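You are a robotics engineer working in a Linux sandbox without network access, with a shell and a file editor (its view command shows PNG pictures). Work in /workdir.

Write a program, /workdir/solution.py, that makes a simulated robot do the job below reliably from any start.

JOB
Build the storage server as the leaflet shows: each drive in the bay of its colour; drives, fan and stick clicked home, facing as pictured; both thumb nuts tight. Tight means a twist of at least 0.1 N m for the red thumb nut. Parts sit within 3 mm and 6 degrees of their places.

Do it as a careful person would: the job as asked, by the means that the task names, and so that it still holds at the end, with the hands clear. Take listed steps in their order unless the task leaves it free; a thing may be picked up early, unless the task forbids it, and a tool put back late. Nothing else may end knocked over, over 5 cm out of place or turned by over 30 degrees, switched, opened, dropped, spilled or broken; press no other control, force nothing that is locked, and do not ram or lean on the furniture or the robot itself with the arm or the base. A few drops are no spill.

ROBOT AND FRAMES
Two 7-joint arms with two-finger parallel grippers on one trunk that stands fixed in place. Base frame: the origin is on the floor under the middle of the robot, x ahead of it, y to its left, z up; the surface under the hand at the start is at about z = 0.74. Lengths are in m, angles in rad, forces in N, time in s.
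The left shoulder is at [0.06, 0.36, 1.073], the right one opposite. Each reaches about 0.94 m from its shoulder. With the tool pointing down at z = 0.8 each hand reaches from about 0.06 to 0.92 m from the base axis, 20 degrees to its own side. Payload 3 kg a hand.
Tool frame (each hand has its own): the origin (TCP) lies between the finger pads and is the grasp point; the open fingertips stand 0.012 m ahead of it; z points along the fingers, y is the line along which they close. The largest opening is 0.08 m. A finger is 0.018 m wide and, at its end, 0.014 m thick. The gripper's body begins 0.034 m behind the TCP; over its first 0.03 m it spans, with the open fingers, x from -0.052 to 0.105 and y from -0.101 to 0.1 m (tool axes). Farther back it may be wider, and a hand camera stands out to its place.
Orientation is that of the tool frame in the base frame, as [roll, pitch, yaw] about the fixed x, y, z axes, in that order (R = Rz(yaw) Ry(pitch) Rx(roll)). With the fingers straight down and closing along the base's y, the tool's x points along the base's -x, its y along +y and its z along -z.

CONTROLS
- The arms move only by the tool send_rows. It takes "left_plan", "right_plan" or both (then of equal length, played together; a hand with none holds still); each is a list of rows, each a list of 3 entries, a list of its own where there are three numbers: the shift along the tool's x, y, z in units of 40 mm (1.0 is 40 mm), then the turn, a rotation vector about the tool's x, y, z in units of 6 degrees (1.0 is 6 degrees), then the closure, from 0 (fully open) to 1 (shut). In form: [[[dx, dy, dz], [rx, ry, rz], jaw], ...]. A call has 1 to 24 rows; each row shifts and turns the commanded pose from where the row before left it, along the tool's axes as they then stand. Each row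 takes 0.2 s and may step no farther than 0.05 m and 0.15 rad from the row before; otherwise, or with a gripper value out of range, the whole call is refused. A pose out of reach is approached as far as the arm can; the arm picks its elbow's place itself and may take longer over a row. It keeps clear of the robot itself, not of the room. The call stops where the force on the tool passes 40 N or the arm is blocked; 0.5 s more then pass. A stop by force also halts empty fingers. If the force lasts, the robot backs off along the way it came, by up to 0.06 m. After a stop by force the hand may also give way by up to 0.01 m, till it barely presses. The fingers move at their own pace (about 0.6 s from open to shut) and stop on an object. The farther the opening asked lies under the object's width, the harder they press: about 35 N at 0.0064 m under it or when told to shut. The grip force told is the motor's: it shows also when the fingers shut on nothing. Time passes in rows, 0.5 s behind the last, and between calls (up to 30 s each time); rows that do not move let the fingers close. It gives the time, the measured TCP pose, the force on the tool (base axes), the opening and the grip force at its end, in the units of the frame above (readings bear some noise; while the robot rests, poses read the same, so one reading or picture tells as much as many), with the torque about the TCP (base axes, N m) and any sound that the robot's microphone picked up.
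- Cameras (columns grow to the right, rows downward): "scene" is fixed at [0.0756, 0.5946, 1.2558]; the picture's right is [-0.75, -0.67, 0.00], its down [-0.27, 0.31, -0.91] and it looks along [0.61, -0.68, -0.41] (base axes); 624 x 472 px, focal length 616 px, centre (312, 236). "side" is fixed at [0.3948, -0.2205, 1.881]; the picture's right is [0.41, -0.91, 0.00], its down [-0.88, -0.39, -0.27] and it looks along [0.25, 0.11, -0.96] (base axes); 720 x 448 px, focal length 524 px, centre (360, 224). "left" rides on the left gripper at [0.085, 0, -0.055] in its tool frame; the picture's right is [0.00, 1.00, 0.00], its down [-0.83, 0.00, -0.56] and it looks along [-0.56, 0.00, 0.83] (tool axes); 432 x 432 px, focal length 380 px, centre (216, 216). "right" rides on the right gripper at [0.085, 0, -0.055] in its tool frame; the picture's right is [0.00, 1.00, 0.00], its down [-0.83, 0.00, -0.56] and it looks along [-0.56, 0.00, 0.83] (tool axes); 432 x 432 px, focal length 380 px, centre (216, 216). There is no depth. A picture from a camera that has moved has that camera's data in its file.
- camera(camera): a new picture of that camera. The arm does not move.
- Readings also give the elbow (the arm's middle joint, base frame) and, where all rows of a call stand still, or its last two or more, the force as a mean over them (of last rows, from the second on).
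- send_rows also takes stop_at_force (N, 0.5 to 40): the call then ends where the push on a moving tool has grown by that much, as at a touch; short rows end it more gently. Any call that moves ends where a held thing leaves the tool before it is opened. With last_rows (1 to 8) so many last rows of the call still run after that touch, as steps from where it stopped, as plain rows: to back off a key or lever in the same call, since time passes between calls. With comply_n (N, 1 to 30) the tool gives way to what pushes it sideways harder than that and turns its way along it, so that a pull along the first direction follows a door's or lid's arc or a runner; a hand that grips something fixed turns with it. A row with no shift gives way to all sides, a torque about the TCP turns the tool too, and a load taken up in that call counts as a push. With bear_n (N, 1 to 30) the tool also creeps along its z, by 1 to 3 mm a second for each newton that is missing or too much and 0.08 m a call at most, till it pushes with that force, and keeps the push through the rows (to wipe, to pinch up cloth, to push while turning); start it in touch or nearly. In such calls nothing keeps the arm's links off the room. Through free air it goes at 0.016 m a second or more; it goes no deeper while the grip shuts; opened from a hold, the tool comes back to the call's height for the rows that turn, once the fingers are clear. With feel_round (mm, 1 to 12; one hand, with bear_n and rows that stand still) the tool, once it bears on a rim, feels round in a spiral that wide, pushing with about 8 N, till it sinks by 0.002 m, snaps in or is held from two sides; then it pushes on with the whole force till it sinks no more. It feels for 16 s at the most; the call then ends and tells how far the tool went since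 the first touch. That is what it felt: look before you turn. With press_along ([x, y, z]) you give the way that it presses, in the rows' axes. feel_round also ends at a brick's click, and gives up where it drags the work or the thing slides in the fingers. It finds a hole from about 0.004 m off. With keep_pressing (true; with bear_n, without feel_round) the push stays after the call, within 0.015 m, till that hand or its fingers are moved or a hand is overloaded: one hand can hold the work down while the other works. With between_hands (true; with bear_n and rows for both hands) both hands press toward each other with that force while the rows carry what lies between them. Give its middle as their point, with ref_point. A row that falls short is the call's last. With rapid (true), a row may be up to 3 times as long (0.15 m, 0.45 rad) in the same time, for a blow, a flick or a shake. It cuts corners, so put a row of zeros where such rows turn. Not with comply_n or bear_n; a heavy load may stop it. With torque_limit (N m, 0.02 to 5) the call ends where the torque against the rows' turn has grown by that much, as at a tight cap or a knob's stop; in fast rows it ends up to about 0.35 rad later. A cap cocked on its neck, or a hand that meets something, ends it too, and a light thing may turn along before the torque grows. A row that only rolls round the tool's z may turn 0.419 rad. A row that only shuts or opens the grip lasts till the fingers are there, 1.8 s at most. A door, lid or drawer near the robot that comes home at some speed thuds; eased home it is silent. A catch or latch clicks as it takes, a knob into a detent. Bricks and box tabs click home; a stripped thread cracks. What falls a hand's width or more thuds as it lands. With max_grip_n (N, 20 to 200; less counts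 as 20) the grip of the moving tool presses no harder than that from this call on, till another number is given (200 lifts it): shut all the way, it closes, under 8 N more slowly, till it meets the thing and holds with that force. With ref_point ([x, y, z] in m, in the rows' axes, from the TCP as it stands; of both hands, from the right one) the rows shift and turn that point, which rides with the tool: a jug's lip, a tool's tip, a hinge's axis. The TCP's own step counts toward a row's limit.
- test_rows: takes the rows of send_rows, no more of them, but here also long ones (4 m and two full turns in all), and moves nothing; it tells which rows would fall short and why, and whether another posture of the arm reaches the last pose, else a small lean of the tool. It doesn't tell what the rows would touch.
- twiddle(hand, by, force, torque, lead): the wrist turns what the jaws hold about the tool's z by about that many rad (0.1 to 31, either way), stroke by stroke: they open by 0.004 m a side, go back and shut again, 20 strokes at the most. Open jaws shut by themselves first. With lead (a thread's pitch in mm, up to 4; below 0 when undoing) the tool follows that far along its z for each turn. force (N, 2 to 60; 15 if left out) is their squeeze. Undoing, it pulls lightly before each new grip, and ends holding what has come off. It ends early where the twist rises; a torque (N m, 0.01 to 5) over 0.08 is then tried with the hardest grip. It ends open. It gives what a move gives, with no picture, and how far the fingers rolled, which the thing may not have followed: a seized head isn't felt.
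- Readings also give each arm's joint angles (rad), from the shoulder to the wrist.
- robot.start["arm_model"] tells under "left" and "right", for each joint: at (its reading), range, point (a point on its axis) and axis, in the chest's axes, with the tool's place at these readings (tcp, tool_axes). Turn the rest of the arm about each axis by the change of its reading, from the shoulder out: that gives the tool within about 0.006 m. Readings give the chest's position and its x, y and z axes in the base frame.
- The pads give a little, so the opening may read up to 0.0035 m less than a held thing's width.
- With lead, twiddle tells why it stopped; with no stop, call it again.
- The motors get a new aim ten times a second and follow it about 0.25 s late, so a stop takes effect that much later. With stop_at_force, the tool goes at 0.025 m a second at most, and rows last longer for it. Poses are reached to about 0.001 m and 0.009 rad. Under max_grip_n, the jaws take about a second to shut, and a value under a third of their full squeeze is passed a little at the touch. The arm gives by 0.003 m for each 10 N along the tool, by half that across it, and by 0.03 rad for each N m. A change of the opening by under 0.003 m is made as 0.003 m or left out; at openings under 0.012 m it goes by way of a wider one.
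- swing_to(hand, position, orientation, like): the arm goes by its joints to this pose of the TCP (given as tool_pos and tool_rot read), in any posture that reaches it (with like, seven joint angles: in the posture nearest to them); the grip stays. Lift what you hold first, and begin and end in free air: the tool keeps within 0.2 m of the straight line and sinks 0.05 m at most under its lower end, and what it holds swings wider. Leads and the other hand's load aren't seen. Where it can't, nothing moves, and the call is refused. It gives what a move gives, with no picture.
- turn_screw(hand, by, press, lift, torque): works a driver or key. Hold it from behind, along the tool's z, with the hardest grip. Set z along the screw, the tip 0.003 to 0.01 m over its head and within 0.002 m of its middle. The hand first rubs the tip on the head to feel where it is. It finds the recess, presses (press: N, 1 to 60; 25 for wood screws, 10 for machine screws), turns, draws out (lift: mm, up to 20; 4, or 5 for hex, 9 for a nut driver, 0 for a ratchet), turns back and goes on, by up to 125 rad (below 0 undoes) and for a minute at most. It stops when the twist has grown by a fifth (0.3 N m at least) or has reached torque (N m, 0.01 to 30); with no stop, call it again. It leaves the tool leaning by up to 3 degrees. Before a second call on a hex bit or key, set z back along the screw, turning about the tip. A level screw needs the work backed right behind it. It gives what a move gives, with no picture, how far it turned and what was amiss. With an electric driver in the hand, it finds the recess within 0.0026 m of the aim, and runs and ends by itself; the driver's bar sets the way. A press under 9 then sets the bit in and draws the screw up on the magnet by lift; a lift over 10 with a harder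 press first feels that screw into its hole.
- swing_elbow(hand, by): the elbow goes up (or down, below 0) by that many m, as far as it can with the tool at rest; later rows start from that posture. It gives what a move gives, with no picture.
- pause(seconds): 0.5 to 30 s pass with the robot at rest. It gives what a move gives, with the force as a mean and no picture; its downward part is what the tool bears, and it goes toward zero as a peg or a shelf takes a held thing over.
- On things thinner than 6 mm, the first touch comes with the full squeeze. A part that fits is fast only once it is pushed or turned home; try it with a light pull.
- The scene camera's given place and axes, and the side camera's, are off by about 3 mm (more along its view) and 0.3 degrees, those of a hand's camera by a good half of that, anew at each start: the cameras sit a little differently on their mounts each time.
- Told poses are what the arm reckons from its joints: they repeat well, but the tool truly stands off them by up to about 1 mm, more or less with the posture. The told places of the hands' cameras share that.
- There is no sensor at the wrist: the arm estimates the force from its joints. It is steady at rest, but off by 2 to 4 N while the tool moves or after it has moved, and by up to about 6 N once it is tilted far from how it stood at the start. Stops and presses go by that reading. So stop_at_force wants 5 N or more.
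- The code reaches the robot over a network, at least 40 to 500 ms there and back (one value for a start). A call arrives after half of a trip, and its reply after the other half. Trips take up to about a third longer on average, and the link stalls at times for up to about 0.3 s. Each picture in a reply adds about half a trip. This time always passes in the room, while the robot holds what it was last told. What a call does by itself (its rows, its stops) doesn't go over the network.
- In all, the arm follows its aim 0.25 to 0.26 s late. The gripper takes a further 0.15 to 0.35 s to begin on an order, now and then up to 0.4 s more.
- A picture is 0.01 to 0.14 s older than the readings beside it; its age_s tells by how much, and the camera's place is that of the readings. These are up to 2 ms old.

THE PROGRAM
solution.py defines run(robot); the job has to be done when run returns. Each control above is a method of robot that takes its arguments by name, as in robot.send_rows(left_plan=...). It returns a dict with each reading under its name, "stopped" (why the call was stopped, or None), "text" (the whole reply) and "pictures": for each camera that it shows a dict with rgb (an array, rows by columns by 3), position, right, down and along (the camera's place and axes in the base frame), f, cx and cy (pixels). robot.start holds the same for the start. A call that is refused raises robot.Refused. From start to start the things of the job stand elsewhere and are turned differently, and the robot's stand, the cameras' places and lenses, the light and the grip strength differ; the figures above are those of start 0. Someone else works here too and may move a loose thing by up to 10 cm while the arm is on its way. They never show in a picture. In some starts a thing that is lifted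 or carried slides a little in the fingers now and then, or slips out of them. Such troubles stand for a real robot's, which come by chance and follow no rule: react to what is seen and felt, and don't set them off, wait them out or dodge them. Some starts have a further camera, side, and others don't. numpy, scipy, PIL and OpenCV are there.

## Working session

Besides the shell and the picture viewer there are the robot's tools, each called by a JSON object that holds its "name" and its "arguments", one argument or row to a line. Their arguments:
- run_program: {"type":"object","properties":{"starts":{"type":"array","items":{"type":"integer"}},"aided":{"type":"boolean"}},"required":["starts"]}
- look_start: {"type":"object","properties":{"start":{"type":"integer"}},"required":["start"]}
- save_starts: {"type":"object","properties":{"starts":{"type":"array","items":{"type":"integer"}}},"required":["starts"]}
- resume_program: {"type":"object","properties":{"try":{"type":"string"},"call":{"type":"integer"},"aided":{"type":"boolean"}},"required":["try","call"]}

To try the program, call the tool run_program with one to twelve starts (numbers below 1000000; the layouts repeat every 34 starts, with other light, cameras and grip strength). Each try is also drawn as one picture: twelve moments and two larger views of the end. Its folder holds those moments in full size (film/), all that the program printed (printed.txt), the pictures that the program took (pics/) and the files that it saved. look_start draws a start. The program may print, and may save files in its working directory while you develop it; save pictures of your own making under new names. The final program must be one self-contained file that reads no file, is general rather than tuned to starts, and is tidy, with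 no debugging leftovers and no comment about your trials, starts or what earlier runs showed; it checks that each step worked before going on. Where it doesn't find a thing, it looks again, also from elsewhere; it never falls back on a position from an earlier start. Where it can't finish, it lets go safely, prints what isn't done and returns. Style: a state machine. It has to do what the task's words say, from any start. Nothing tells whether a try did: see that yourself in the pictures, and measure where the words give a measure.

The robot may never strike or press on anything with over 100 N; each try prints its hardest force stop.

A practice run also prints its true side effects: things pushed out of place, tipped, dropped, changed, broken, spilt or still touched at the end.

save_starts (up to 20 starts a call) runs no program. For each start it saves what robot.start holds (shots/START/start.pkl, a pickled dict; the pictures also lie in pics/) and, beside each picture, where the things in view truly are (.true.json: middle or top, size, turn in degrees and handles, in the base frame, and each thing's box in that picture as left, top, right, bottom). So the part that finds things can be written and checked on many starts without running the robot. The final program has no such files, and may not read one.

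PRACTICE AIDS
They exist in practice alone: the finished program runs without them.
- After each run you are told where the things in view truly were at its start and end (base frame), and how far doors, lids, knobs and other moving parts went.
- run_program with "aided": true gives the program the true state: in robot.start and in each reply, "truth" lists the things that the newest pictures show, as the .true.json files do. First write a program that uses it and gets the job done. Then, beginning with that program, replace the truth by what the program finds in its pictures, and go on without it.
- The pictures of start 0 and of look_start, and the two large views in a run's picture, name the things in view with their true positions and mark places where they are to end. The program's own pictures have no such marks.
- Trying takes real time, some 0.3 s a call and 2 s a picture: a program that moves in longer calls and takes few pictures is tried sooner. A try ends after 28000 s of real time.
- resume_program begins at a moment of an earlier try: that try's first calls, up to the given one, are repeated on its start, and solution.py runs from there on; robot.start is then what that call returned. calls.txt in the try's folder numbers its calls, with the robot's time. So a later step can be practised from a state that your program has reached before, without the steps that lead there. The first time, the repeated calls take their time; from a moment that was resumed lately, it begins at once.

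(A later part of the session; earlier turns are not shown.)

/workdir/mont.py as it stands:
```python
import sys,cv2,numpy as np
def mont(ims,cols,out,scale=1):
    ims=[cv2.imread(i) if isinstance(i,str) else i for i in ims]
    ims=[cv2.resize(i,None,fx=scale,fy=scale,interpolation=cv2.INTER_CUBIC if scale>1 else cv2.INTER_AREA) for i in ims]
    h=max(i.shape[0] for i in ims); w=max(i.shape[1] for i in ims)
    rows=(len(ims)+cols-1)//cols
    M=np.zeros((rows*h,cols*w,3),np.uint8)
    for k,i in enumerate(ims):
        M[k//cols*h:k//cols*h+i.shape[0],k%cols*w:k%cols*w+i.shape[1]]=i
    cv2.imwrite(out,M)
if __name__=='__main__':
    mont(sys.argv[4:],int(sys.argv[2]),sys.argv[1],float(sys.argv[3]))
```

```bash
cd /workdir && cat src/f_plan.py
```

```text
# ---------------------------------------------------------------- planning

SAFE_Z = BENCH_Z + 0.175
Hold = namedtuple("Hold", "cost arm grip")
Carry = namedtuple("Carry", "cost first second meeting goal")


def raised(pose, by):
    return shift(z=by) @ pose


def lowest(boxes):
    return boxes.corners()[..., 2].min()


def above(pose, boxes, height=SAFE_Z):
    """The pose, lifted until the boxes that ride with it are above this height."""
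    return raised(pose, max(height - lowest(boxes.at(pose)), 0))


def cheapest(choices):
    return sorted(choices, key=lambda choice: choice.cost)


class Planner:
    """Chooses hands, grips, places and paths that are in reach and touch nothing."""

    def __init__(self, world):
        self.world = world
        self.meetings = {}

    def riding(self, arm):
        """Boxes round the hand and its load, in the tool frame."""
        load = self.world.load(arm)
        return Boxes.joined([arm.hand(), *([load.shape.solid.at(load.local)] if load else [])])

    def room(self, arm, poses):
        """The least gap that the arm leaves on its way through these poses; below 0 if it can't go there."""
        joints, strain = arm.chain.solve(poses)
        if not np.isfinite(strain).all():
            return -1.0
        world, riding = self.world, self.riding(arm)
        obstacles = Boxes.joined([world.solids(world.load(arm)), world.other(arm).body()])
        return min(Boxes.joined([riding.at(pose), links]).gap(obstacles) for pose, links in zip(poses, arm.chain.links(joints)))

    def route(self, arm, goal):
        """Poses that lead to the goal over the tops of the things."""
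        riding, routes = self.riding(arm), []
        for height, pull in ((0, 0), (0.04, 0), (0.04, 0.08), (0.12, 0.08), (0.12, 0.2)):
            ends = [above(end, riding, SAFE_Z + height) for end in (arm.pose, goal)]
            ends = [shift(*pull * unit((arm.chain.points[0] - end[:3, 3]) * [1, 1, 0])) @ end for end in ends]
            corners = [arm.pose, *ends, goal]
            poses = [pose for a, b in zip(corners, corners[1:]) if max(apart(a, b)) > 1e-4 for pose in arm.chain.between(a, b, 0.03)]
            routes.append((self.room(arm, poses or [goal]), poses))
            if routes[-1][0] > 15 * MM:
                break
        gap, poses = max(routes, key=lambda route: route[0])
        if gap < 3 * MM:
            raise Trouble(f"the {arm.side} hand has no free way")
        return poses

    def holds(self, thing, pose, holds):
        """Those holds that work on the thing at this pose, coming from above, with their costs added."""
        obstacles, usable = self.world.solids(thing), []
        for arm in self.world.arms:
            own = [hold for hold in holds if hold.arm is arm]
            if not own:
                continue
            tools = [pose @ hold.grip.pose for hold in own]
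            over = SAFE_Z - lowest(thing.shape.solid.at(pose))
            strains = arm.chain.solve(tools + [raised(tool, over) for tool in tools])[1].reshape(2, -1).max(0)
            for hold, tool, strain in zip(own, tools, strains):
                if np.isfinite(strain) and tool[2, 2] < -0.6:
                    hand = arm.hand(hold.grip.release).at(tool)
                    gap = Boxes.joined(hand.at(shift(z=z)) for z in (0, 0.02, 0.045, 0.07, 0.1, 0.13)).gap(obstacles)
                    if gap > 0.5 * MM:
                        usable.append(hold._replace(cost=hold.cost + strain + np.exp(-gap / (4 * MM)) + 3 * max(-tool[2, 0], 0)))
        return cheapest(usable)

    def every_hold(self, grips):
        return [Hold(grip.cost, arm, grip) for arm in self.world.arms for grip in grips]

    def meeting(self, thing, giver, taker):
        """A pose of the thing in the air at which one hand can take it from the other, if there is one."""
        a, b = giver.grip.pose, taker.grip.pose
        if a[:3, 2] @ b[:3, 2] > 0.7 or taker.grip.snug:
            return None
        taking = Boxes.joined(taker.arm.hand(taker.grip.width + 12 * MM).at(b @ shift(z=-back)) for back in (0, 0.03, 0.06))
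        if taking.gap(giver.arm.hand(giver.grip.release).at(a)) < 4 * MM:
            return None
        down, across = unit(a[:3, 2] + b[:3, 2]), unit(a[:3, 2] - b[:3, 2]) * giver.arm.chain.sign
        level = frame(rotation=[np.cross(down, across), across, -down]) @ shift(*-(a[:3, 3] + b[:3, 3]) / 2)
        poses = [shift(x, 0, SAFE_Z + 0.08) @ turn(z=yaw * DEG) @ turn(y=pitch * DEG) @ level
                 for x in (0.55, 0.65) for yaw in (0, 25, -25) for pitch in (0, -25)]
        (joints_a, strain_a), (joints_b, strain_b) = (hold.arm.chain.solve([pose @ hold.grip.pose for pose in poses]) for hold in (giver, taker))
        best = np.argmin(strain_a + strain_b)
        if strain_a[best] + strain_b[best] < 1.5:
            if giver.arm.chain.links(joints_a[[best]])[0].gap(taker.arm.chain.links(joints_b[[best]])[0]) > 0.03:
                return poses[best]
        return None

    def ends(self, thing, goals, holds, fits=None):
        """Those holds that work at one of the goals, each with its goal."""
        holds = [hold for hold in holds if fits is None or fits(hold.grip)]
        return [(hold, goal) for goal in goals for hold in self.holds(thing, goal, holds)]

    def handover(self, thing, givers, ends):
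        """The cheapest carry from one of the givers to one of the ends by way of the other hand."""
        pairs = [Carry(giver.cost + taker.cost + 1, giver, taker, None, goal)
                 for giver in givers for taker, goal in ends if giver.arm is not taker.arm]
        for carry in cheapest(pairs):
            key = carry.first.arm, carry.first.grip, carry.second.grip
            if key not in self.meetings:
                self.meetings[key] = self.meeting(thing, carry.first, carry.second)
            if self.meetings[key] is not None:
                return carry._replace(meeting=self.meetings[key])
        return None

    def direct(self, thing, starts, goals, fits=None):
        """The cheapest carry from one of these holds to one of the goals in the same grip."""
        return next(iter(cheapest(Carry(hold.cost, hold, None, None, goal) for hold, goal in self.ends(thing, goals, starts, fits))), None)

    def carry(self, thing, starts, goals, fits, keep_out):
        """The best way to a goal, or else to a free place on the bench from which the thing can go on.

        Returns the carry and whether it ends at a goal."""
        every = self.every_hold(thing.grips)
        ends = self.ends(thing, goals, every, fits)

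        def finish(holds):
            return self.direct(thing, holds, goals, fits) or self.handover(thing, holds, ends)

        carry = goals and finish(starts)
        if carry:
            return carry, True
        for passed in (False, True):
            carries = []
            for spot in itertools.islice(self.free_spots(thing, keep_out), 24):
                for rest, yaw in itertools.product(thing.berths, FACING + np.arange(4) * np.pi / 2):
                    pose = shift(*spot[:2]) @ turn(z=yaw) @ rest
                    there = self.handover(thing, starts, self.ends(thing, [pose], every)) if passed else self.direct(thing, starts, [pose])
                    onward = there and self.holds(thing, pose, every)
                    onward = onward and (finish(onward) if goals else onward[0])
                    if onward:
                        carries.append(there._replace(cost=there.cost + onward.cost))
                if len(carries) > 5:
                    break
            if carries:
                return cheapest(carries)[0], False
        raise Trouble(f"no way to move the {thing.name}")

    def free_spots(self, thing, keep_out):
        """Places on the bench with room round them, the near and roomy ones first."""
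        world = self.world
        radius = np.linalg.norm(thing.shape.solid.at(thing.berths[0]).corners()[..., :2], axis=2).max()
        width = BENCH_HALF_WIDTH * MM - radius - 0.03
        grid = itertools.product(np.arange(-width, width, 0.02), np.arange(radius + 0.03, 0.36, 0.02), [2 * MM])
        spots = place(world.bench.pose, list(grid))
        room = Boxes.joined([world.solids(thing, world.bench), keep_out]).distance(spots) - radius
        spots, room = spots[room > 0.015], room[room > 0.015]
        way = np.linalg.norm(spots - thing.pose[:3, 3], axis=1)
        spots = spots[np.argsort(way - 4 * np.minimum(room, 0.06) + 2 * np.maximum(spots[:, 0] - 0.72, 0))]
        while len(spots):
            yield spots[0]
            spots = spots[np.linalg.norm(spots - spots[0], axis=1) > 0.06]

    def stand(self):
        """Where the chassis is worked on: facing the robot, at the bench's near edge, midway between the racks."""
        world = self.world
        ends = np.sort([[pick(place(inverse(world.bench.pose), rack.solid.corners())[..., 0]) for pick in (np.min, np.max)]
                        for rack in (world.rack, world.panel_rack)], axis=None)
        return world.bench.pose @ shift(ends[1:3].mean(), 0.105)

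    def slide_paths(self):
        """Ways to slide the chassis to its stand, as poses."""
        start, stand = self.world.chassis.pose, self.stand()
        a, b = np.r_[start[:2, 3], heading(start)], np.r_[stand[:2, 3], 0]
        short = wrapped(heading(stand) - a[2])
        for angle in [short] + [short - np.sign(short) * 2 * np.pi] * int(abs(short) > 2.5):
            b[2] = a[2] + angle
            spots = [a[:2]] + [b[:2] + (x, y) for x in (0, 0.03, 0.06, 0.09) for y in (0, -0.015, 0.015)]
            for corners in [[a, b]] + [[a, np.r_[spot, a[2]], np.r_[spot, b[2]], b] for spot in spots]:
                steps = [step for p, q in zip(corners, corners[1:])
                         for step in np.linspace(p, q, int(np.linalg.norm((q - p) * [1, 1, 0.15]) / 0.008) + 2)[1:]]
                yield [start] + [shift(x, y, start[2, 3]) @ turn(z=yaw) for x, y, yaw in steps]

    def slide_path(self):
        """The way with the least in it: its poses, the loose things to move aside, and the room it sweeps."""
        world, ways = self.world, []
        for poses in self.slide_paths():
            swept = Boxes.joined(CHASSIS_BASE.at(pose) for pose in poses)
            blockers, cost = [], 0.002 * len(poses)
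            for thing in world.known([world.bench, world.chassis]):
                gap = swept.gap(thing.solid)
                crowded = thing in (world.fan, *world.nuts) and CHASSIS_BASE.at(poses[-1]).gap(thing.solid) < 0.025
                if thing.carrier is None and (crowded or gap < min(8 * MM, CHASSIS_BASE.at(poses[0]).gap(thing.solid) - 2 * MM)):
                    blockers.append(thing)
                    cost += 1 if thing in world.nuts else 3 if thing in (world.fan, world.lid) else 100
                cost += 0.2 * np.exp(-max(gap, 0) / 0.01)
            ways.append((cost, poses, blockers, swept))
        cost, *way = min(ways, key=lambda way: way[0])
        if cost > 100:
            raise Trouble("the chassis has no free way to its stand")
        return way

    def slide_hold(self, poses):
        """The hold that takes the chassis farthest along its way, and the poses that far."""
        chassis, tries = self.world.chassis, []
        obstacles = self.world.solids(chassis)
        for hold in self.holds(chassis, poses[0], self.every_hold(chassis.grips)):
            chain, hand = hold.arm.chain, hold.arm.hand(FULL_OPENING)
            tools = [pose @ hold.grip.pose for pose in poses]
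            strain = chain.solve(tools)[1]
            strain[1:][np.abs(np.diff([chain.split(tool)[5] for tool in tools])) > 1] = np.inf
            count = len(list(itertools.takewhile(lambda k: strain[k] < 1.6 and hand.at(tools[k]).gap(obstacles) > 4 * MM, range(len(tools)))))
            if count > 1:
                tries.append((-count, hold.cost + strain[:count].max(), hold))
        if not tries:
            raise Trouble("the chassis is out of reach")
        count, _, hold = min(tries, key=lambda entry: entry[:2])
        return hold, poses[:-count]

    def entry(self, thing, goal):
        """How far over the goal the thing is still clear of everything."""
        obstacles = self.world.solids(thing)
        lifts = np.arange(0, 0.18, 2 * MM)
        return next((lift for lift in lifts if thing.shape.solid.at(raised(goal, lift)).gap(obstacles) > 4 * MM), lifts[-1])
```

```bash
cd /workdir && cat src/g_job.py src/z_dev.py
```

```text
# ---------------------------------------------------------------- the job

class State(enum.Enum):
    SURVEY, CHOOSE, SLIDE, PICK, HAND_OVER, PLACE, PRESS, SCREW, CHECK, RECOVER, FINISH, DONE = range(12)


class Step:
    """A place in the chassis, the things that may go there, and how they are made fast."""

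    def __init__(self, things, position, fastening=None, any_way=False, short=0.0):
        self.things, self.seat, self.fastening, self.any_way = things, shift(*np.multiply(position, MM)), fastening, any_way
        self.short = short
        self.done = False

    def fits(self, grip):
        """A nut is screwed on with the hand along its axis."""
        return self.fastening is not State.SCREW or grip.pose[2, 2] < -np.cos(4 * DEG)


def leaflet_steps(world):
    lid_top = POST_TOP + LID_THICKNESS
    return [*(Step([drive], (x, 0, DECK), State.PRESS) for drive, x in zip(world.drives, BAYS.values())),
            Step([world.fan], (FAN_X, 0, DECK), State.PRESS, short=12 * MM),
            Step([world.filter], (FILTER_X, 0, DECK)),
            *(Step(world.panels, (0, y, DECK)) for y in (GROOVE_Y, -GROOVE_Y)),
            Step([world.lid], (0, 0, POST_TOP), any_way=True),
            *(Step(world.nuts, (x, 0, lid_top), State.SCREW, any_way=True) for x in (POST_X, -POST_X)),
            Step([world.stick], (*PORT, DECK), State.PRESS)]


def station(x, y, lean, yaw=0):
    """The tool's pose from which its camera looks down on the bench."""
    return shift(x, y, BENCH_Z + 0.56) @ turn(z=yaw * DEG) @ turn(y=-lean * DEG) @ frame(rotation=[[0, -1, 0], [-1, 0, 0], [0, 0, -1]]) @ inverse(CAMERA)


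STATIONS = [[station(0.57, 0.3, 10), station(0.57, 0.04, 10), station(0.57, -0.2, 10), station(0.6, -0.42, 10, -15)],
            [station(0.78, -0.48, 0, -15), station(0.78, -0.25, 0), station(0.78, 0.0, 0), station(0.78, 0.27, 0)]]
NUT_TORQUE, NUT_PITCH = 0.2, 0.8


def moved(before, after):
    distance, angle = apart(before, after)
    return distance > 12 * MM or angle > 12 * DEG


class Build:
    """The state machine. Each state's method does its part and returns the next state."""

    def __init__(self, robot):
        self.link = Link(robot)
        self.world = World(self.link)
        self.planner = Planner(self.world)
        self.steps = leaflet_steps(self.world)
        self.step = self.thing = self.carry = self.path = None
        self.aligned = self.seating = False
        self.keep_out = Boxes()
        self.troubles = 0

    def run(self):
        state = State.SURVEY
        while state is not State.DONE:
            try:
                state = getattr(self, state.name.lower())()
            except Trouble as trouble:
                print(f"{state.name}: {trouble}")
                self.troubles += 1
                state = State.RECOVER if self.troubles < 6 else State.DONE

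    # ------------------------------------------------------------ moves

    def travel(self, arm, goal):
        if sum(apart(arm.pose, goal)) > 5 * MM:
            stopped = arm.follow(self.planner.route(arm, goal))
            if stopped or moved(arm.pose, goal):
                raise Trouble(f"the {arm.side} hand did not arrive: {stopped}")

    def park(self, arm):
        goal = shift(0.45, -0.5 * arm.chain.sign, BENCH_Z + 0.38) @ DOWN
        if moved(arm.pose, goal):
            self.travel(arm, goal)

    def rise(self, arm):
        """Lifts the hand straight up over the things, gently at first."""
        top = above(arm.pose, self.planner.riding(arm))
        if top[2, 3] > arm.pose[2, 3] + 5 * MM:
            clear = raised(arm.pose, min(0.04, top[2, 3] - arm.pose[2, 3]))
            stopped = arm.follow(arm.chain.between(arm.pose, clear, 0.006) + arm.chain.between(clear, top, 0.02))
            if stopped:
                raise Trouble(f"the {arm.side} hand could not rise: {stopped}")

    def descend(self, arm, goal, force=8, step=0.012):
        """Goes over the goal and down to it, stopping at a touch. Returns the height that is left."""
        over = raised(goal, arm.pose[2, 3] - goal[2, 3])
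        stopped = arm.follow(arm.chain.between(arm.pose, over, 0.012) + [over] + arm.chain.between(over, goal, step), stop_at_force=force)
        self.feel_load(arm)
        return arm.pose[2, 3] - goal[2, 3] if stopped else 0.0

    def come_down(self, arm, goal, force=8):
        if self.descend(arm, goal, force) > 3 * MM:
            raise Trouble(f"the {arm.side} hand met something on its way down")

    def feel_load(self, arm):
        load = self.world.load(arm)
        if load and arm.gap < arm.width - 4 * MM:
            raise Trouble(f"the {load.name} slipped out")

    def reach_for(self, thing, arm, grip):
        """Brings the open hand down round the thing and shuts it. Returns False if the thing had moved."""
        world, planned = self.world, thing.pose
        self.park(world.other(arm))
        obstacles = world.solids(thing, world.bench, world.rack)
        openings = [min(grip.width + spare * MM, FULL_OPENING) for spare in (20, 12)]
        arm.opening = next((opening for opening in openings if arm.hand(opening).at(planned @ grip.pose).gap(obstacles) > 4 * MM), grip.release)
        self.travel(arm, above(planned @ grip.pose, arm.hand()))
        for lift in (0.04, 0.0):
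            view = world.picture(arm)
            if view.frames(view.project((thing.pose @ grip.pose)[:3, 3])[0], 30):
                if not world.locate(thing, [view]) or moved(planned, thing.pose):
                    self.rise(arm)
                    return False
            self.come_down(arm, raised(thing.pose @ grip.pose, lift), 32 if grip.snug and not lift else 10)
        self.take(thing, arm, grip)
        return True

    def take(self, thing, arm, grip):
        arm.set_opening(0.0)
        if not -4 * MM < arm.gap - grip.width < 2.5 * MM:
            arm.set_opening(min(max(arm.gap, grip.width) + 10 * MM, FULL_OPENING))
            raise Trouble(f"the {arm.side} hand missed the {thing.name}")
        arm.width = grip.width
        thing.carrier = arm
        thing.local = thing.gripped = inverse(grip.pose)

    def let_go(self, arm, carrier=None):
        thing = self.world.load(arm)
        thing.put(thing.pose, carrier)
        arm.set_opening(Grip(None, arm.width).release)

    def push(self, arm, goal):
        """Presses down to the goal and beyond, ever more firmly, until it snaps home."""
        for force, step in ((34, 1 * MM), (40, 2 * MM)):
            if "snap" not in self.link.sounds:
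                self.descend(arm, raised(goal, -16 * MM), force, step)

    # ------------------------------------------------------------ states

    def survey(self):
        """Looks over the bench, and again from other places while something is missing."""
        world, views = self.world, []
        for stations in STATIONS:
            for pose in stations:
                arm = world.arms[int(pose[1, 3] < -0.1)]
                self.park(world.other(arm))
                arm.opening = 0.05 if arm.camera_offset is None else FULL_OPENING
                self.travel(arm, pose)
                views.append(world.picture(arm))
            missing = [thing.name for thing in world.things if thing.lost and not world.locate(thing, views)]
            if not missing:
                return State.CHOOSE
        raise Trouble(f"not found: {', '.join(missing)}")

    def choose(self):
        """Decides what is to be moved next, where to, and by which hand."""
        world, planner = self.world, self.planner
        held = world.load(world.arms[0]) or world.load(world.arms[1])
        if not held:
            if any(thing.lost for thing in world.things):
                return State.SURVEY
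            distance, angle = apart(world.chassis.pose, planner.stand())
            self.aligned |= distance < 15 * MM and angle < 5 * DEG
            if self.aligned:
                self.step, self.keep_out = next((step for step in self.steps if not step.done), None), Boxes()
                if self.step is None:
                    return State.FINISH
                seat = world.chassis.pose @ self.step.seat
                self.thing = min((thing for thing in self.step.things if thing.carrier is None), key=lambda thing: apart(thing.pose, seat)[0])
            else:
                self.path, blockers, swept = planner.slide_path()
                if not blockers:
                    return State.SLIDE
                self.step, self.thing, self.keep_out = None, blockers[0], swept.grown(0.02)
        thing = self.thing
        if held:
            starts = [Hold(0.0, thing.carrier, Grip(inverse(thing.local), thing.carrier.width))]
        else:
            starts = planner.holds(thing, thing.pose, planner.every_hold(thing.grips))
        goals, fits = [], self.step and self.step.fits
        if self.step:
            goals = [raised(world.chassis.pose @ self.step.seat @ spin, self.step.short) for spin in thing.alike[:None if self.step.any_way else 1]]
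        self.carry, self.seating = planner.carry(thing, starts, goals, fits, self.keep_out)
        return State.PICK if not held else State.HAND_OVER if self.carry.second else State.PLACE

    def slide(self):
        """Slides the chassis toward its stand, holding it by a bay."""
        chassis = self.world.chassis
        (_, arm, grip), poses = self.planner.slide_hold(self.path)
        if self.reach_for(chassis, arm, grip):
            steps = [inverse(a @ grip.pose) @ b @ grip.pose for a, b in zip(poses, poses[1:])]
            stopped = arm.follow(list(itertools.accumulate(steps, np.matmul, initial=arm.pose)))
            self.let_go(arm)
            self.rise(arm)
            self.world.locate(chassis, [self.world.picture(arm)])
            if stopped:
                raise Trouble(f"the chassis stuck: {stopped}")
        return State.CHOOSE

    def pick(self):
        _, arm, grip = self.carry.first
        if not self.reach_for(self.thing, arm, grip):
            return State.CHOOSE
        self.rise(arm)
        self.feel_load(arm)
        return State.HAND_OVER if self.carry.second else State.PLACE

    def hand_over(self):
        world, thing = self.world, self.thing
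        giver, (_, taker, grip) = thing.carrier, self.carry.second
        self.travel(giver, self.carry.meeting @ inverse(thing.local))
        world.gauge(thing, [world.picture(giver)])
        taker.opening = min(grip.width + 12 * MM, FULL_OPENING)
        self.travel(taker, thing.pose @ grip.pose @ shift(z=-0.06))
        view = world.picture(taker)
        seen, _ = fit(thing.shape, thing.pose, [view], Boxes(), thing.shape.middle(thing.pose), [2 * MM] * 3 + [1 * DEG] * 3)
        if taker.follow(taker.chain.between(taker.pose, seen @ grip.pose @ shift(z=-0.04), 0.012)
                        + [seen @ grip.pose @ shift(z=z) for z in np.linspace(-0.04, 0, 5)], stop_at_force=8):
            raise Trouble("the hands met at the handover")
        self.take(thing, taker, grip)
        giver.set_opening(Grip(None, giver.width).release)
        giver.follow([giver.pose @ shift(z=-back) for back in np.r_[np.arange(0.003, 0.025, 0.003), 0.04, 0.06, 0.08]])
        self.feel_load(taker)
        world.gauge(thing, [world.picture(taker)])
        self.park(giver)
        return State.CHOOSE

    def place(self):
        """Carries the thing over its goal, measures both, and lowers it in."""
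        world, thing, step = self.world, self.thing, self.seating and self.step
        arm, chassis = thing.carrier, world.chassis
        seat = inverse(chassis.pose) @ self.carry.goal
        goal = self.carry.goal
        planned = goal @ inverse(thing.local)
        entry = self.planner.entry(thing, goal)
        self.link.sounds = ""
        self.park(world.other(arm))
        self.travel(arm, above(planned, self.planner.riding(arm)))
        for near in (False, True):
            views = [world.picture(arm)]
            world.gauge(thing, views)
            if step and thing is not world.lid:
                world.refine(chassis, views)
                goal = chassis.pose @ seat
            tool = goal @ inverse(thing.local)
            if moved(planned, tool):
                self.rise(arm)
                return State.CHOOSE
            if not near:
                self.come_down(arm, raised(tool, entry))
        left = self.descend(arm, raised(tool, -3 * MM), 9, 2 * MM) - 3 * MM
        if step and step.fastening is State.SCREW:
            return State.SCREW
        if step and left > entry - 7 * MM:
            raise Trouble(f"the {thing.name} did not go in")
        if step and step.fastening is State.PRESS and thing is not world.fan:
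            self.push(arm, tool)
        self.let_go(arm, chassis if step else None)
        self.rise(arm)
        if not step:
            world.locate(thing, [world.picture(arm)])
            return State.CHOOSE
        thing.put(raised(goal, -step.short), chassis)
        return State.PRESS if step.fastening is State.PRESS and "snap" not in self.link.sounds else State.CHECK

    def press(self):
        """Presses the thing home with the shut fingertips."""
        thing = self.thing
        holds = self.planner.holds(thing, raised(thing.pose, 2 * MM), self.planner.every_hold(thing.presses))
        if not holds:
            raise Trouble(f"no way to press the {thing.name}")
        _, arm, grip = holds[0]
        self.park(self.world.other(arm))
        arm.opening = 0.0
        self.travel(arm, above(thing.pose @ grip.pose, arm.hand()))
        self.descend(arm, raised(thing.pose @ grip.pose, self.step.short + 6 * MM))
        self.push(arm, thing.pose @ grip.pose)
        self.rise(arm)
        return State.CHECK

    def screw(self):
        thing, arm = self.thing, self.thing.carrier
        for _ in range(4):
            reply = self.link.call("twiddle", hand=arm.side, by=31, force=15, torque=NUT_TORQUE, lead=NUT_PITCH)
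            if reply["stopped"]:
                break
        thing.put(self.world.chassis.pose @ self.step.seat, self.world.chassis)
        arm.opening = 0.03
        self.rise(arm)
        return State.CHECK

    def check(self):
        self.step.done = True
        return State.CHOOSE

    def recover(self):
        for arm in self.world.arms:
            load = self.world.load(arm)
            if load and arm.gap < arm.width - 4 * MM:
                load.put(load.pose)
                load.lost = True
            self.rise(arm)
        return State.CHOOSE

    def finish(self):
        for arm in self.world.arms:
            self.park(arm)
        return State.DONE


def run(robot):
    Build(robot).run()


# ================================================================ development hooks (not part of the final program)
import pickle, time, re, traceback
np.set_printoptions(precision=1, suppress=True, linewidth=200)
_log = None
_B = None
_n = [0]
def log(*a):
    _log.write(' '.join(map(str, a)) + '\n'); _log.flush()
def _p(T):
    return f"({T[0,3]*1000:.1f},{T[1,3]*1000:.1f},{(T[2,3]-BENCH_Z)*1000:.1f} h{heading(T)/DEG:.1f} l{np.arccos(np.clip(abs(T[2,2]),0,1))/DEG:.1f})"
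def _d(A, B):
    s = untwist(inverse(A) @ B); return f"{s[:3]*1000}{s[3:]/DEG}"
_call = Link.call
def _c(self, control, **k):
    r = _call(self, control, **k); _n[0] += 1
    side = k.get('hand') or k.get('camera') or ('left' if 'left_plan' in k else 'right')
    extra = ' | '.join(l for l in r['text'].split('\n') if l.strip() and 'mean force' not in l and 'stops so far' not in l and not re.match(r'(t|left_\w+|right_\w+|\w+ angles|chest \w+|truth|\w+ joints allow.*?):', l))
    if control != 'camera':
        opt = {a: b for a, b in k.items() if 'plan' not in a and a != 'hand'}
        n = len(k.get(side + '_plan', ()))
        P = np.array(r[side + '_tool_pos']) * 1000 - [0, 0, 740]
        log(f"   #{_n[0]} t{r['t']:.0f} {side[0]} {control if control!='send_rows' else n} {opt or ''} p{P} F{np.array(r[side+'_force'])} gap{r[side+'_finger_gap']*1000:.1f}", extra[:400])
    else:
        self.pic = r['pictures'][side]
    if 'truth' in r: self.truth = r['truth']
    return r
Link.call = _c
_pic = World.picture
def _picture(self, arm):
    v = _pic(self, arm); v.n = _n[0]
    pickle.dump(dict(pic=self.link.pic, camera=v.camera, blockers=(v.blockers.centre, v.blockers.axes, v.blockers.half), tool=arm.pose, side=arm.side, gap=arm.gap,
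                     things=[(t.name, t.pose, t.lost) for t in self.things], truth=getattr(self.link, 'truth', None)), open(f'v{_n[0]:03d}.pkl', 'wb'))
    log(f"   #{_n[0]} picture {arm.side}")
    return v
World.picture = _picture
_bf = best_fit
def best_fit(shape, guesses, *a):
    p, m = _bf(shape, guesses, *a); _marks.append(round(m, 2)); return p, m
_marks = []
def _wrap(name):
    f = getattr(World, name)
    def g(self, thing, views, *a, **k):
        before = thing.pose; _marks.clear(); t = time.time(); r = f(self, thing, views, *a, **k)
        log(f"      {name} {thing.name} {r if isinstance(r,bool) else round(r,2)} {_marks or ''} {_p(thing.pose)} d{_d(before, thing.pose) if apart(before,thing.pose)[0]<0.3 else ''} {time.time()-t:.1f}s")
        return r
    setattr(World, name, g)
for _name in ('locate', 'refine', 'gauge'): _wrap(_name)
def _state(s):
    f = getattr(Build, s)
    def g(self):
        log(f"{s.upper()} {self.thing.name if self.thing and s not in ('choose','survey','slide') else ''}"); t = time.time()
        if STOP and STOP(self, s): return State.DONE
        if s == 'choose':
            pickle.dump(dict(things=[(t.local, t.lost, None if t.carrier is None else getattr(t.carrier, 'side', 'chassis')) for t in self.world.things],
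                             done=[x.done for x in self.steps], aligned=self.aligned, arms=[(a.camera_offset, a.opening, a.width) for a in self.world.arms],
                             model=self.link.readings['arm_model'], thing=self.thing and self.world.things.index(self.thing)), open(f's{_n[0]:03d}.pkl', 'wb'))
        try: r = f(self)
        except Trouble as e:
            log('TROUBLE', e); raise
        if s == 'choose' and r in (State.PICK, State.PLACE, State.HAND_OVER):
            c = self.carry
            log(f"   plan {self.thing.name} {'seat' if self.seating else 'relay'} {c.first.arm.side} cost{c.first.cost:.2f} tool{_p(self.thing.pose@c.first.grip.pose)} goal{c.goal is not None and _p(c.goal)}", f"via {_p(c.meeting)} tool{_p(c.meeting@c.second.grip.pose)}" if c.second else '', f'{time.time()-t:.1f}s')
        return r
    setattr(Build, s, g)
for _s in State:
    if hasattr(Build, _s.name.lower()): _state(_s.name.lower())
def run(robot):
    global _log, _B
    _log = open('log.txt', 'w'); t = time.time()
    saved = pickle.loads(RESUME) if RESUME else None
    if saved and 'arm_model' not in robot.start: robot.start['arm_model'] = saved['model']
    _B = b = Build(robot)
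    if saved:
        _n[0] = saved['n']; w = b.world
        for th, (local, lost, car) in zip(w.things, saved['things']):
            th.gripped, th.local, th.lost, th.carrier = local, local, lost, {None: None, 'chassis': w.chassis, 'left': w.arms[0], 'right': w.arms[1]}[car]
        for x, d in zip(b.steps, saved['done']): x.done = d
        for a, (o, op, wd) in zip(w.arms, saved['arms']): a.camera_offset, a.opening, a.width = o, op, wd
        b.aligned = saved['aligned']; b.thing = None if saved['thing'] is None else w.things[saved['thing']]
        if saved.get('hook'): exec(saved['hook'])
        _sv = Build.survey
        def once(self):
            Build.survey = _sv; return State.CHOOSE
        Build.survey = once
    try: b.run()
    except Exception:
        log(traceback.format_exc()); print(traceback.format_exc()[-600:])
    log(f"END done={sum(x.done for x in b.steps)} real {time.time()-t:.0f}s cpu {time.process_time():.0f}s sim {b.link.readings['t']:.0f}s")
```

```bash
cd /workdir && ls runs/019*/ runs/019*/film && cat ov.py && python ov.py 019 131,133,139,143 fan 1 
```

```text
runs/019_start9/:
calls.txt
film
film.png
log.txt
pics
printed.txt
s127.pkl
s137.pkl
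s139.pkl
s147.pkl
s149.pkl
s156.pkl
solution.py
v131.pkl
v133.pkl
v139.pkl
v141.pkl
v143.pkl
v149.pkl
v151.pkl
v153.pkl

runs/019_start9/film:
00_0s.png
01_24s.png
02_78s.png
03_103s.png
04_127s.png
05_168s.png
06_200s.png
07_253s.png
08_305s.png
09_362s.png
10_457s.png
11_525s.png
"""ov.py RUN N[,N..] name [scale] : overlay of the believed pose after that picture"""
from dev import *
def getview(run,n):
    d=load(f'runs/{run}/v{int(n):03d}.pkl'); v=View(d['pic'],d['camera'],Boxes(*d['blockers'])); v.rgb=d['pic']['rgb']; v.d=d; return v
class _R:
    class Refused(Exception): pass
def world(d):
    r=_R(); r.start=load('shots/0/start.pkl'); w=World(Link(r))
    for t,(n,p,l) in zip(w.things,d['things']): t.local,t.lost=p,l
    return w
if __name__=='__main__':
    ims=[]
    for n in sys.argv[2].split(','):
        v=getview(sys.argv[1],n); w=world(v.d)
        names=sys.argv[3].split(',') if len(sys.argv)>3 else []
        items=[(t.shape,t.pose) for t in w.things if not t.lost and any(k in t.name for k in names)]
        ims.append(overlay(v,items,float(sys.argv[4]) if len(sys.argv)>4 else 2))
    mont(ims,min(len(ims),int(sys.argv[5]) if len(sys.argv)>5 else 2),"tmp/a.png")Traceback (most recent call last):
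  File "/workdir/ov.py", line 14, in <module>
    v=getview(sys.argv[1],n); w=world(v.d)
  File "/workdir/ov.py", line 4, in getview
    d=load(f'runs/{run}/v{int(n):03d}.pkl'); v=View(d['pic'],d['camera'],Boxes(*d['blockers'])); v.rgb=d['pic']['rgb']; v.d=d; return v
  File "/workdir/dev.py", line 6, in load
    def load(f): return pickle.load(open(f,'rb'))
                                    ~~~~^^^^^^^^
FileNotFoundError: [Errno 2] No such file or directory: 'runs/019/v131.pkl'
```

```bash
cd /workdir && export OMP_NUM_THREADS=1 OPENBLAS_NUM_THREADS=1 && python ov.py 019_start9 131,133,143,153 fan 1.3 && cat dev.py && cat lay.py && cat tplan.py tp.sh
```

```text
"""offline helpers"""
import glob,pickle,sys,time,json
_src=''.join(open(f).read() for f in sorted(glob.glob('/workdir/src/[a-y]_*.py')))
exec(compile(_src,'all','exec'))
np.set_printoptions(precision=2,suppress=True,linewidth=180)
def load(f): return pickle.load(open(f,'rb'))
def toolof(p):
    return frame(p['position'],np.transpose([p['right'],p['down'],p['along']]))@inverse(CAMERA)
def mkview(p,offset=(0,0,0),gap=0.08):
    T=toolof(p)
    v=View(p,T@shift(*offset)@CAMERA,finger_boxes(gap).grown(0.002).at(T)); v.rgb=p['rgb']; v.tool=T
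    return v
def overlay(v,items,scale=2,gamma=0.7,others=None):
    im=cv2.resize(np.ascontiguousarray(v.rgb[:,:,::-1]),None,fx=scale,fy=scale,interpolation=cv2.INTER_CUBIC)
    im=(255*(im/255.)**gamma).astype(np.uint8)
    allb=Boxes.joined([s.opaque.at(p) for s,p in items]+([others] if others is not None else []))
    for shape,pose in items:
        e=shape.edges
        P=place(pose,e[:,:3]);T=e[:,3:6]@pose[:3,:3].T;N=e[:,6:9]@pose[:3,:3].T
        te=unit(v.eye-P);N=np.where(e[:,10:]>0,te,N);P=P+e[:,10:]*unit(np.cross(T,te))
        sh=v.shows(P,N,allb)
        a=v.project(P[sh])[0];b=unit(v.project(P[sh]+MM*T[sh])[0]-a)
        for p,t in zip(a,b):
            q=(p+0.5)*scale-0.5
            cv2.line(im,tuple(np.rint((q-2*t)*16).astype(int)),tuple(np.rint((q+2*t)*16).astype(int)),(255,0,255),1,cv2.LINE_AA,4)
    return im
from mont import mont
def crop(rgb,x0,y0,x1,y1,s=5,gamma=0.6):
    im=cv2.resize(np.ascontiguousarray(rgb[y0:y1,x0:x1,::-1]),None,fx=s,fy=s,interpolation=cv2.INTER_CUBIC); return (255*(im/255.)**gamma).astype(np.uint8)
import re
_m=re.search(r'def edge_evidence.*?\n    return .*?\n',_src,re.S).group(0)
exec(re.sub(r'\n    return .*\n','\n    return locals()\n',_m).replace('def edge_evidence','def evidence_locals'))
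def silh(shape,pose,view):
    e=shape.edges; P=place(pose,e[:,:3]); T=e[:,3:6]@pose[:3,:3].T
    return P+e[:,10:]*unit(np.cross(T,unit(view.eye-P)))
def bundle(make,par,free,obs,poses,sig,iters=12,psig=3.0,verbose=True,start=3.0):
    """obs: list of (view,key,arg,others); object pose = poses[key] (about own frame, sig[key]) ; shape=make(par,arg).
    key may be a tuple of keys -> product of poses"""
    par=dict(par); par0=dict(par); keys=list(poses); d={k:np.zeros(6) for k in keys}; n=len(free)+6*len(keys)
    def P(ks,dd):
        T=np.eye(4)
        for k in ks: T=T@poses[k]@twist(dd[k]*sig[k])
        return T
    for it in range(iters):
        s2=max(1.0,start*0.7**it)**2*1.2
        H=np.zeros((n,n)); b=np.zeros(n); tot=0;cnt=0;rms=[]
        cache={}
        for v,ks,arg,others in obs:
            if arg not in cache: cache[arg]=[make(par,arg)]+[make({**par,f:par[f]+0.01},arg) for f in free]
            sh=cache[arg]; T=P(ks,d)
            L=evidence_locals(sh[0],T,v,others,T,np.zeros(6))
            shown=L['shown']; out=L['outward']
            if not shown.any(): continue
            pl=np.take_along_axis(L['places'],L['best'],1); w=np.take_along_axis(L['weights'],L['best'],1)
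            pull=w*np.exp(-pl**2/s2); pull*=pull/(pull.sum(1,keepdims=True)+1e-9)
            W=pull.sum(1); r=(pull*pl).sum(1)/(W+1e-9)
            J=np.zeros((len(W),n)); base=L['pixels']
            for i,s in enumerate(sh[1:]):
                if len(s.edges)==len(sh[0].edges): J[:,i]=((v.project(silh(s,T,v)[shown])[0]-base)*out).sum(1)/0.01
            for k in ks:
                for j in range(6):
                    dd=dict(d); dd[k]=d[k]+0.01*np.eye(6)[j]
                    J[:,len(free)+6*keys.index(k)+j]=((v.project(silh(sh[0],P(ks,dd),v)[shown])[0]-base)*out).sum(1)/0.01
            H+=(J.T*W)@J; b+=J.T@(W*r); tot+=W.sum(); cnt+=len(W); rms.append((W*r*r).sum())
        pr=np.r_[np.full(len(free),1/psig**2),np.ones(6*len(keys))]
        x=np.r_[[par[f]-par0[f] for f in free],np.concatenate([d[k] for k in keys])]
        H+=np.diag(pr); st=np.linalg.solve(H,b-pr*x)
        for i,f in enumerate(free): par[f]+=st[i]
        for i,k in enumerate(keys): d[k]=d[k]+st[len(free)+6*i:][:6]
    sd=np.sqrt(np.diag(np.linalg.inv(H)))
    if verbose:
        print('share %.3f rms %.2f'%(tot/cnt,np.sqrt(sum(rms)/tot)))
        print('  '.join(f'{f}={par[f]:.2f}±{sd[i]:.2f}' for i,f in enumerate(free)))
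    return par,{k:poses[k]@twist(d[k]*sig[k]) for k in keys},{k:d[k]*sig[k] for k in keys}
def calib(ps):
    vs=[]
    for p in ps:
        q=dict(p); q['position']=CAMERA[:3,3]
        for j,n in enumerate(('right','down','along')): q[n]=CAMERA[:3,j]
        vs.append(View(q,CAMERA,Boxes()))
    T,sh=fit(finger_shape(ps[0].get('gap',0.08)),np.eye(4),vs,Boxes(),CAMERA,[1.5*MM,1.5*MM,3*MM,0.01*DEG,0.01*DEG,0.01*DEG])
    return -T[:3,3],sh
import json,glob,pickle,os
import numpy as np
def things(s):
    T={}
    for f in sorted(glob.glob(f'shots/{s}/pics/*.true.json')):
        for t in json.load(open(f))['things']:
            T[(t['name'],tuple(t['centre']))]=t
    return list(T.values())
if __name__=='__main__':
  for s in range(34):
    T=things(s)
    g=lambda n:[t for t in T if t['name']==n]
    o=np.array(g('blue taped drive')[0]['centre'])[:2]-[0.61,0.208]
    f=lambda n:' '.join(f"({t['centre'][0]:.3f},{t['centre'][1]:.3f},{t['yaw']:.0f}"+(f",t{t['tilt']}" if n=='server fan' else '')+")" for t in g(n))
    print(s,o.round(3),'ch',f('server chassis'),'fan',f('server fan'),'lid',f('server lid'),'nut',f('red thumb nut'),'leaf',f('leaflet'), [ (t['name'][0]+str(int(t['yaw']))) for t in sorted([t for t in T if 'drive' in t['name']],key=lambda t:t['centre'][1])])
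"""offline planner test on true layouts"""
from dev import *
import lay
class R:
    class Refused(Exception): pass
def setup(s):
    r=R(); r.start=load(f'shots/{s}/start.pkl'); b=Build(r); w=b.world; T=lay.things(s)
    g=lambda n:[t for t in T if t['name']==n]
    o=np.array(g('blue taped drive')[0]['centre'])[:2]-[0.61,0.208]
    F=turn(z=FACING); at=lambda x,y,z=0:shift(x+o[0],y+o[1],BENCH_Z+z)@F
    w.bench.put(at(0.511,-0.1)); w.rack.put(at(0.61,0.1845)); w.panel_rack.put(at(0.61,-0.37))
    for p,y in zip(w.panels,PANEL_SLOTS): p.put(w.panel_rack.pose@shift(0,y*MM,PLATE))
    def fromtruth(th,t,rest): th.put(shift(*t['centre'][:2])@turn(z=t['yaw']*DEG)@rest)
    fromtruth(w.chassis,g('server chassis')[0],w.chassis.rests[0]); fromtruth(w.lid,g('server lid')[0],w.lid.rests[0])
    for d,c in zip(w.drives,BAYS): fromtruth(d,g(c+' taped drive')[0],d.rests[0])
    fromtruth(w.filter,g('dust filter')[0],w.filter.rests[0]); fromtruth(w.stick,g('purple boot stick')[0],w.stick.rests[0])
    for n,t in zip(w.nuts,g('red thumb nut')): fromtruth(n,t,n.rests[0])
    t=g('server fan')[0]; fromtruth(w.fan,t,w.fan.rests[int(t['tilt']<45)]); w.fan.put(raised(w.fan.pose,t['centre'][2]-w.fan.shape.middle(w.fan.pose)[2,3]+0.0005))
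    x=max([0.845+o[0]]+[th.solid.corners()[...,0].max()+0.02 for th in (w.chassis,w.fan,*w.nuts) if -0.3<th.pose[1,3]-o[1]<0.2])
    w.leaflet.put(shift(x,-0.04+o[1],BENCH_Z)@F)
    return b
def desc(h,pose):
    t=pose@h.grip.pose
    return f"{h.arm.side[0]}{np.arccos(-t[2,2])/DEG:.0f}{'v' if t[2,0]<-0.1 else ''}"
if __name__=='__main__':
  for s in map(int,sys.argv[1:]):
    b=setup(s); w=b.world; out=f'{s}: '; t0=time.time()
    try:
      for k in range(30):
        st=b.choose()
        if st is State.FINISH: break
        if st is State.SLIDE:
            h,poses=b.planner.slide_hold(b.path); out+=f'slide {desc(h,poses[0])} {len(poses)}/{len(b.path)} |'; w.chassis.put(poses[-1]); continue
        c=b.carry; th=b.thing
        if th.carrier is None: out+=f"{th.name.split()[0][:4]} {desc(c.first,th.pose)}"
        if c.second:
            out+=f">{c.second.arm.side[0]}"; th.carrier,th.local=c.second.arm,inverse(c.second.grip.pose); c.second.arm.width=c.second.grip.width; continue
        if th.carrier: out+=f" {desc(c.first,c.goal)}"
        out+=('' if b.seating else f" R({c.goal[0,3]:.2f},{c.goal[1,3]:.2f})")+'|'
        th.put(raised(c.goal,-b.step.short if b.seating else 0),w.chassis if b.seating else None)
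        if b.seating: b.step.done=True
    except Trouble as e: out+=f' TROUBLE {e}'
    print(out,f'{time.time()-t0:.0f}s',flush=True)
export OMP_NUM_THREADS=1 OPENBLAS_NUM_THREADS=1
python tplan.py $(seq 0 2 33) > tmp/p0.txt 2>&1 & python tplan.py $(seq 1 2 33) > tmp/p1.txt 2>&1; wait; cat tmp/p0.txt tmp/p1.txt | sort -n | sed 's/|blue/|b/;s/|gree/|g/;s/|yell/|y/;s/|red/|r/;s/thum/nut/g;s/TROUBLE/!!/'
```

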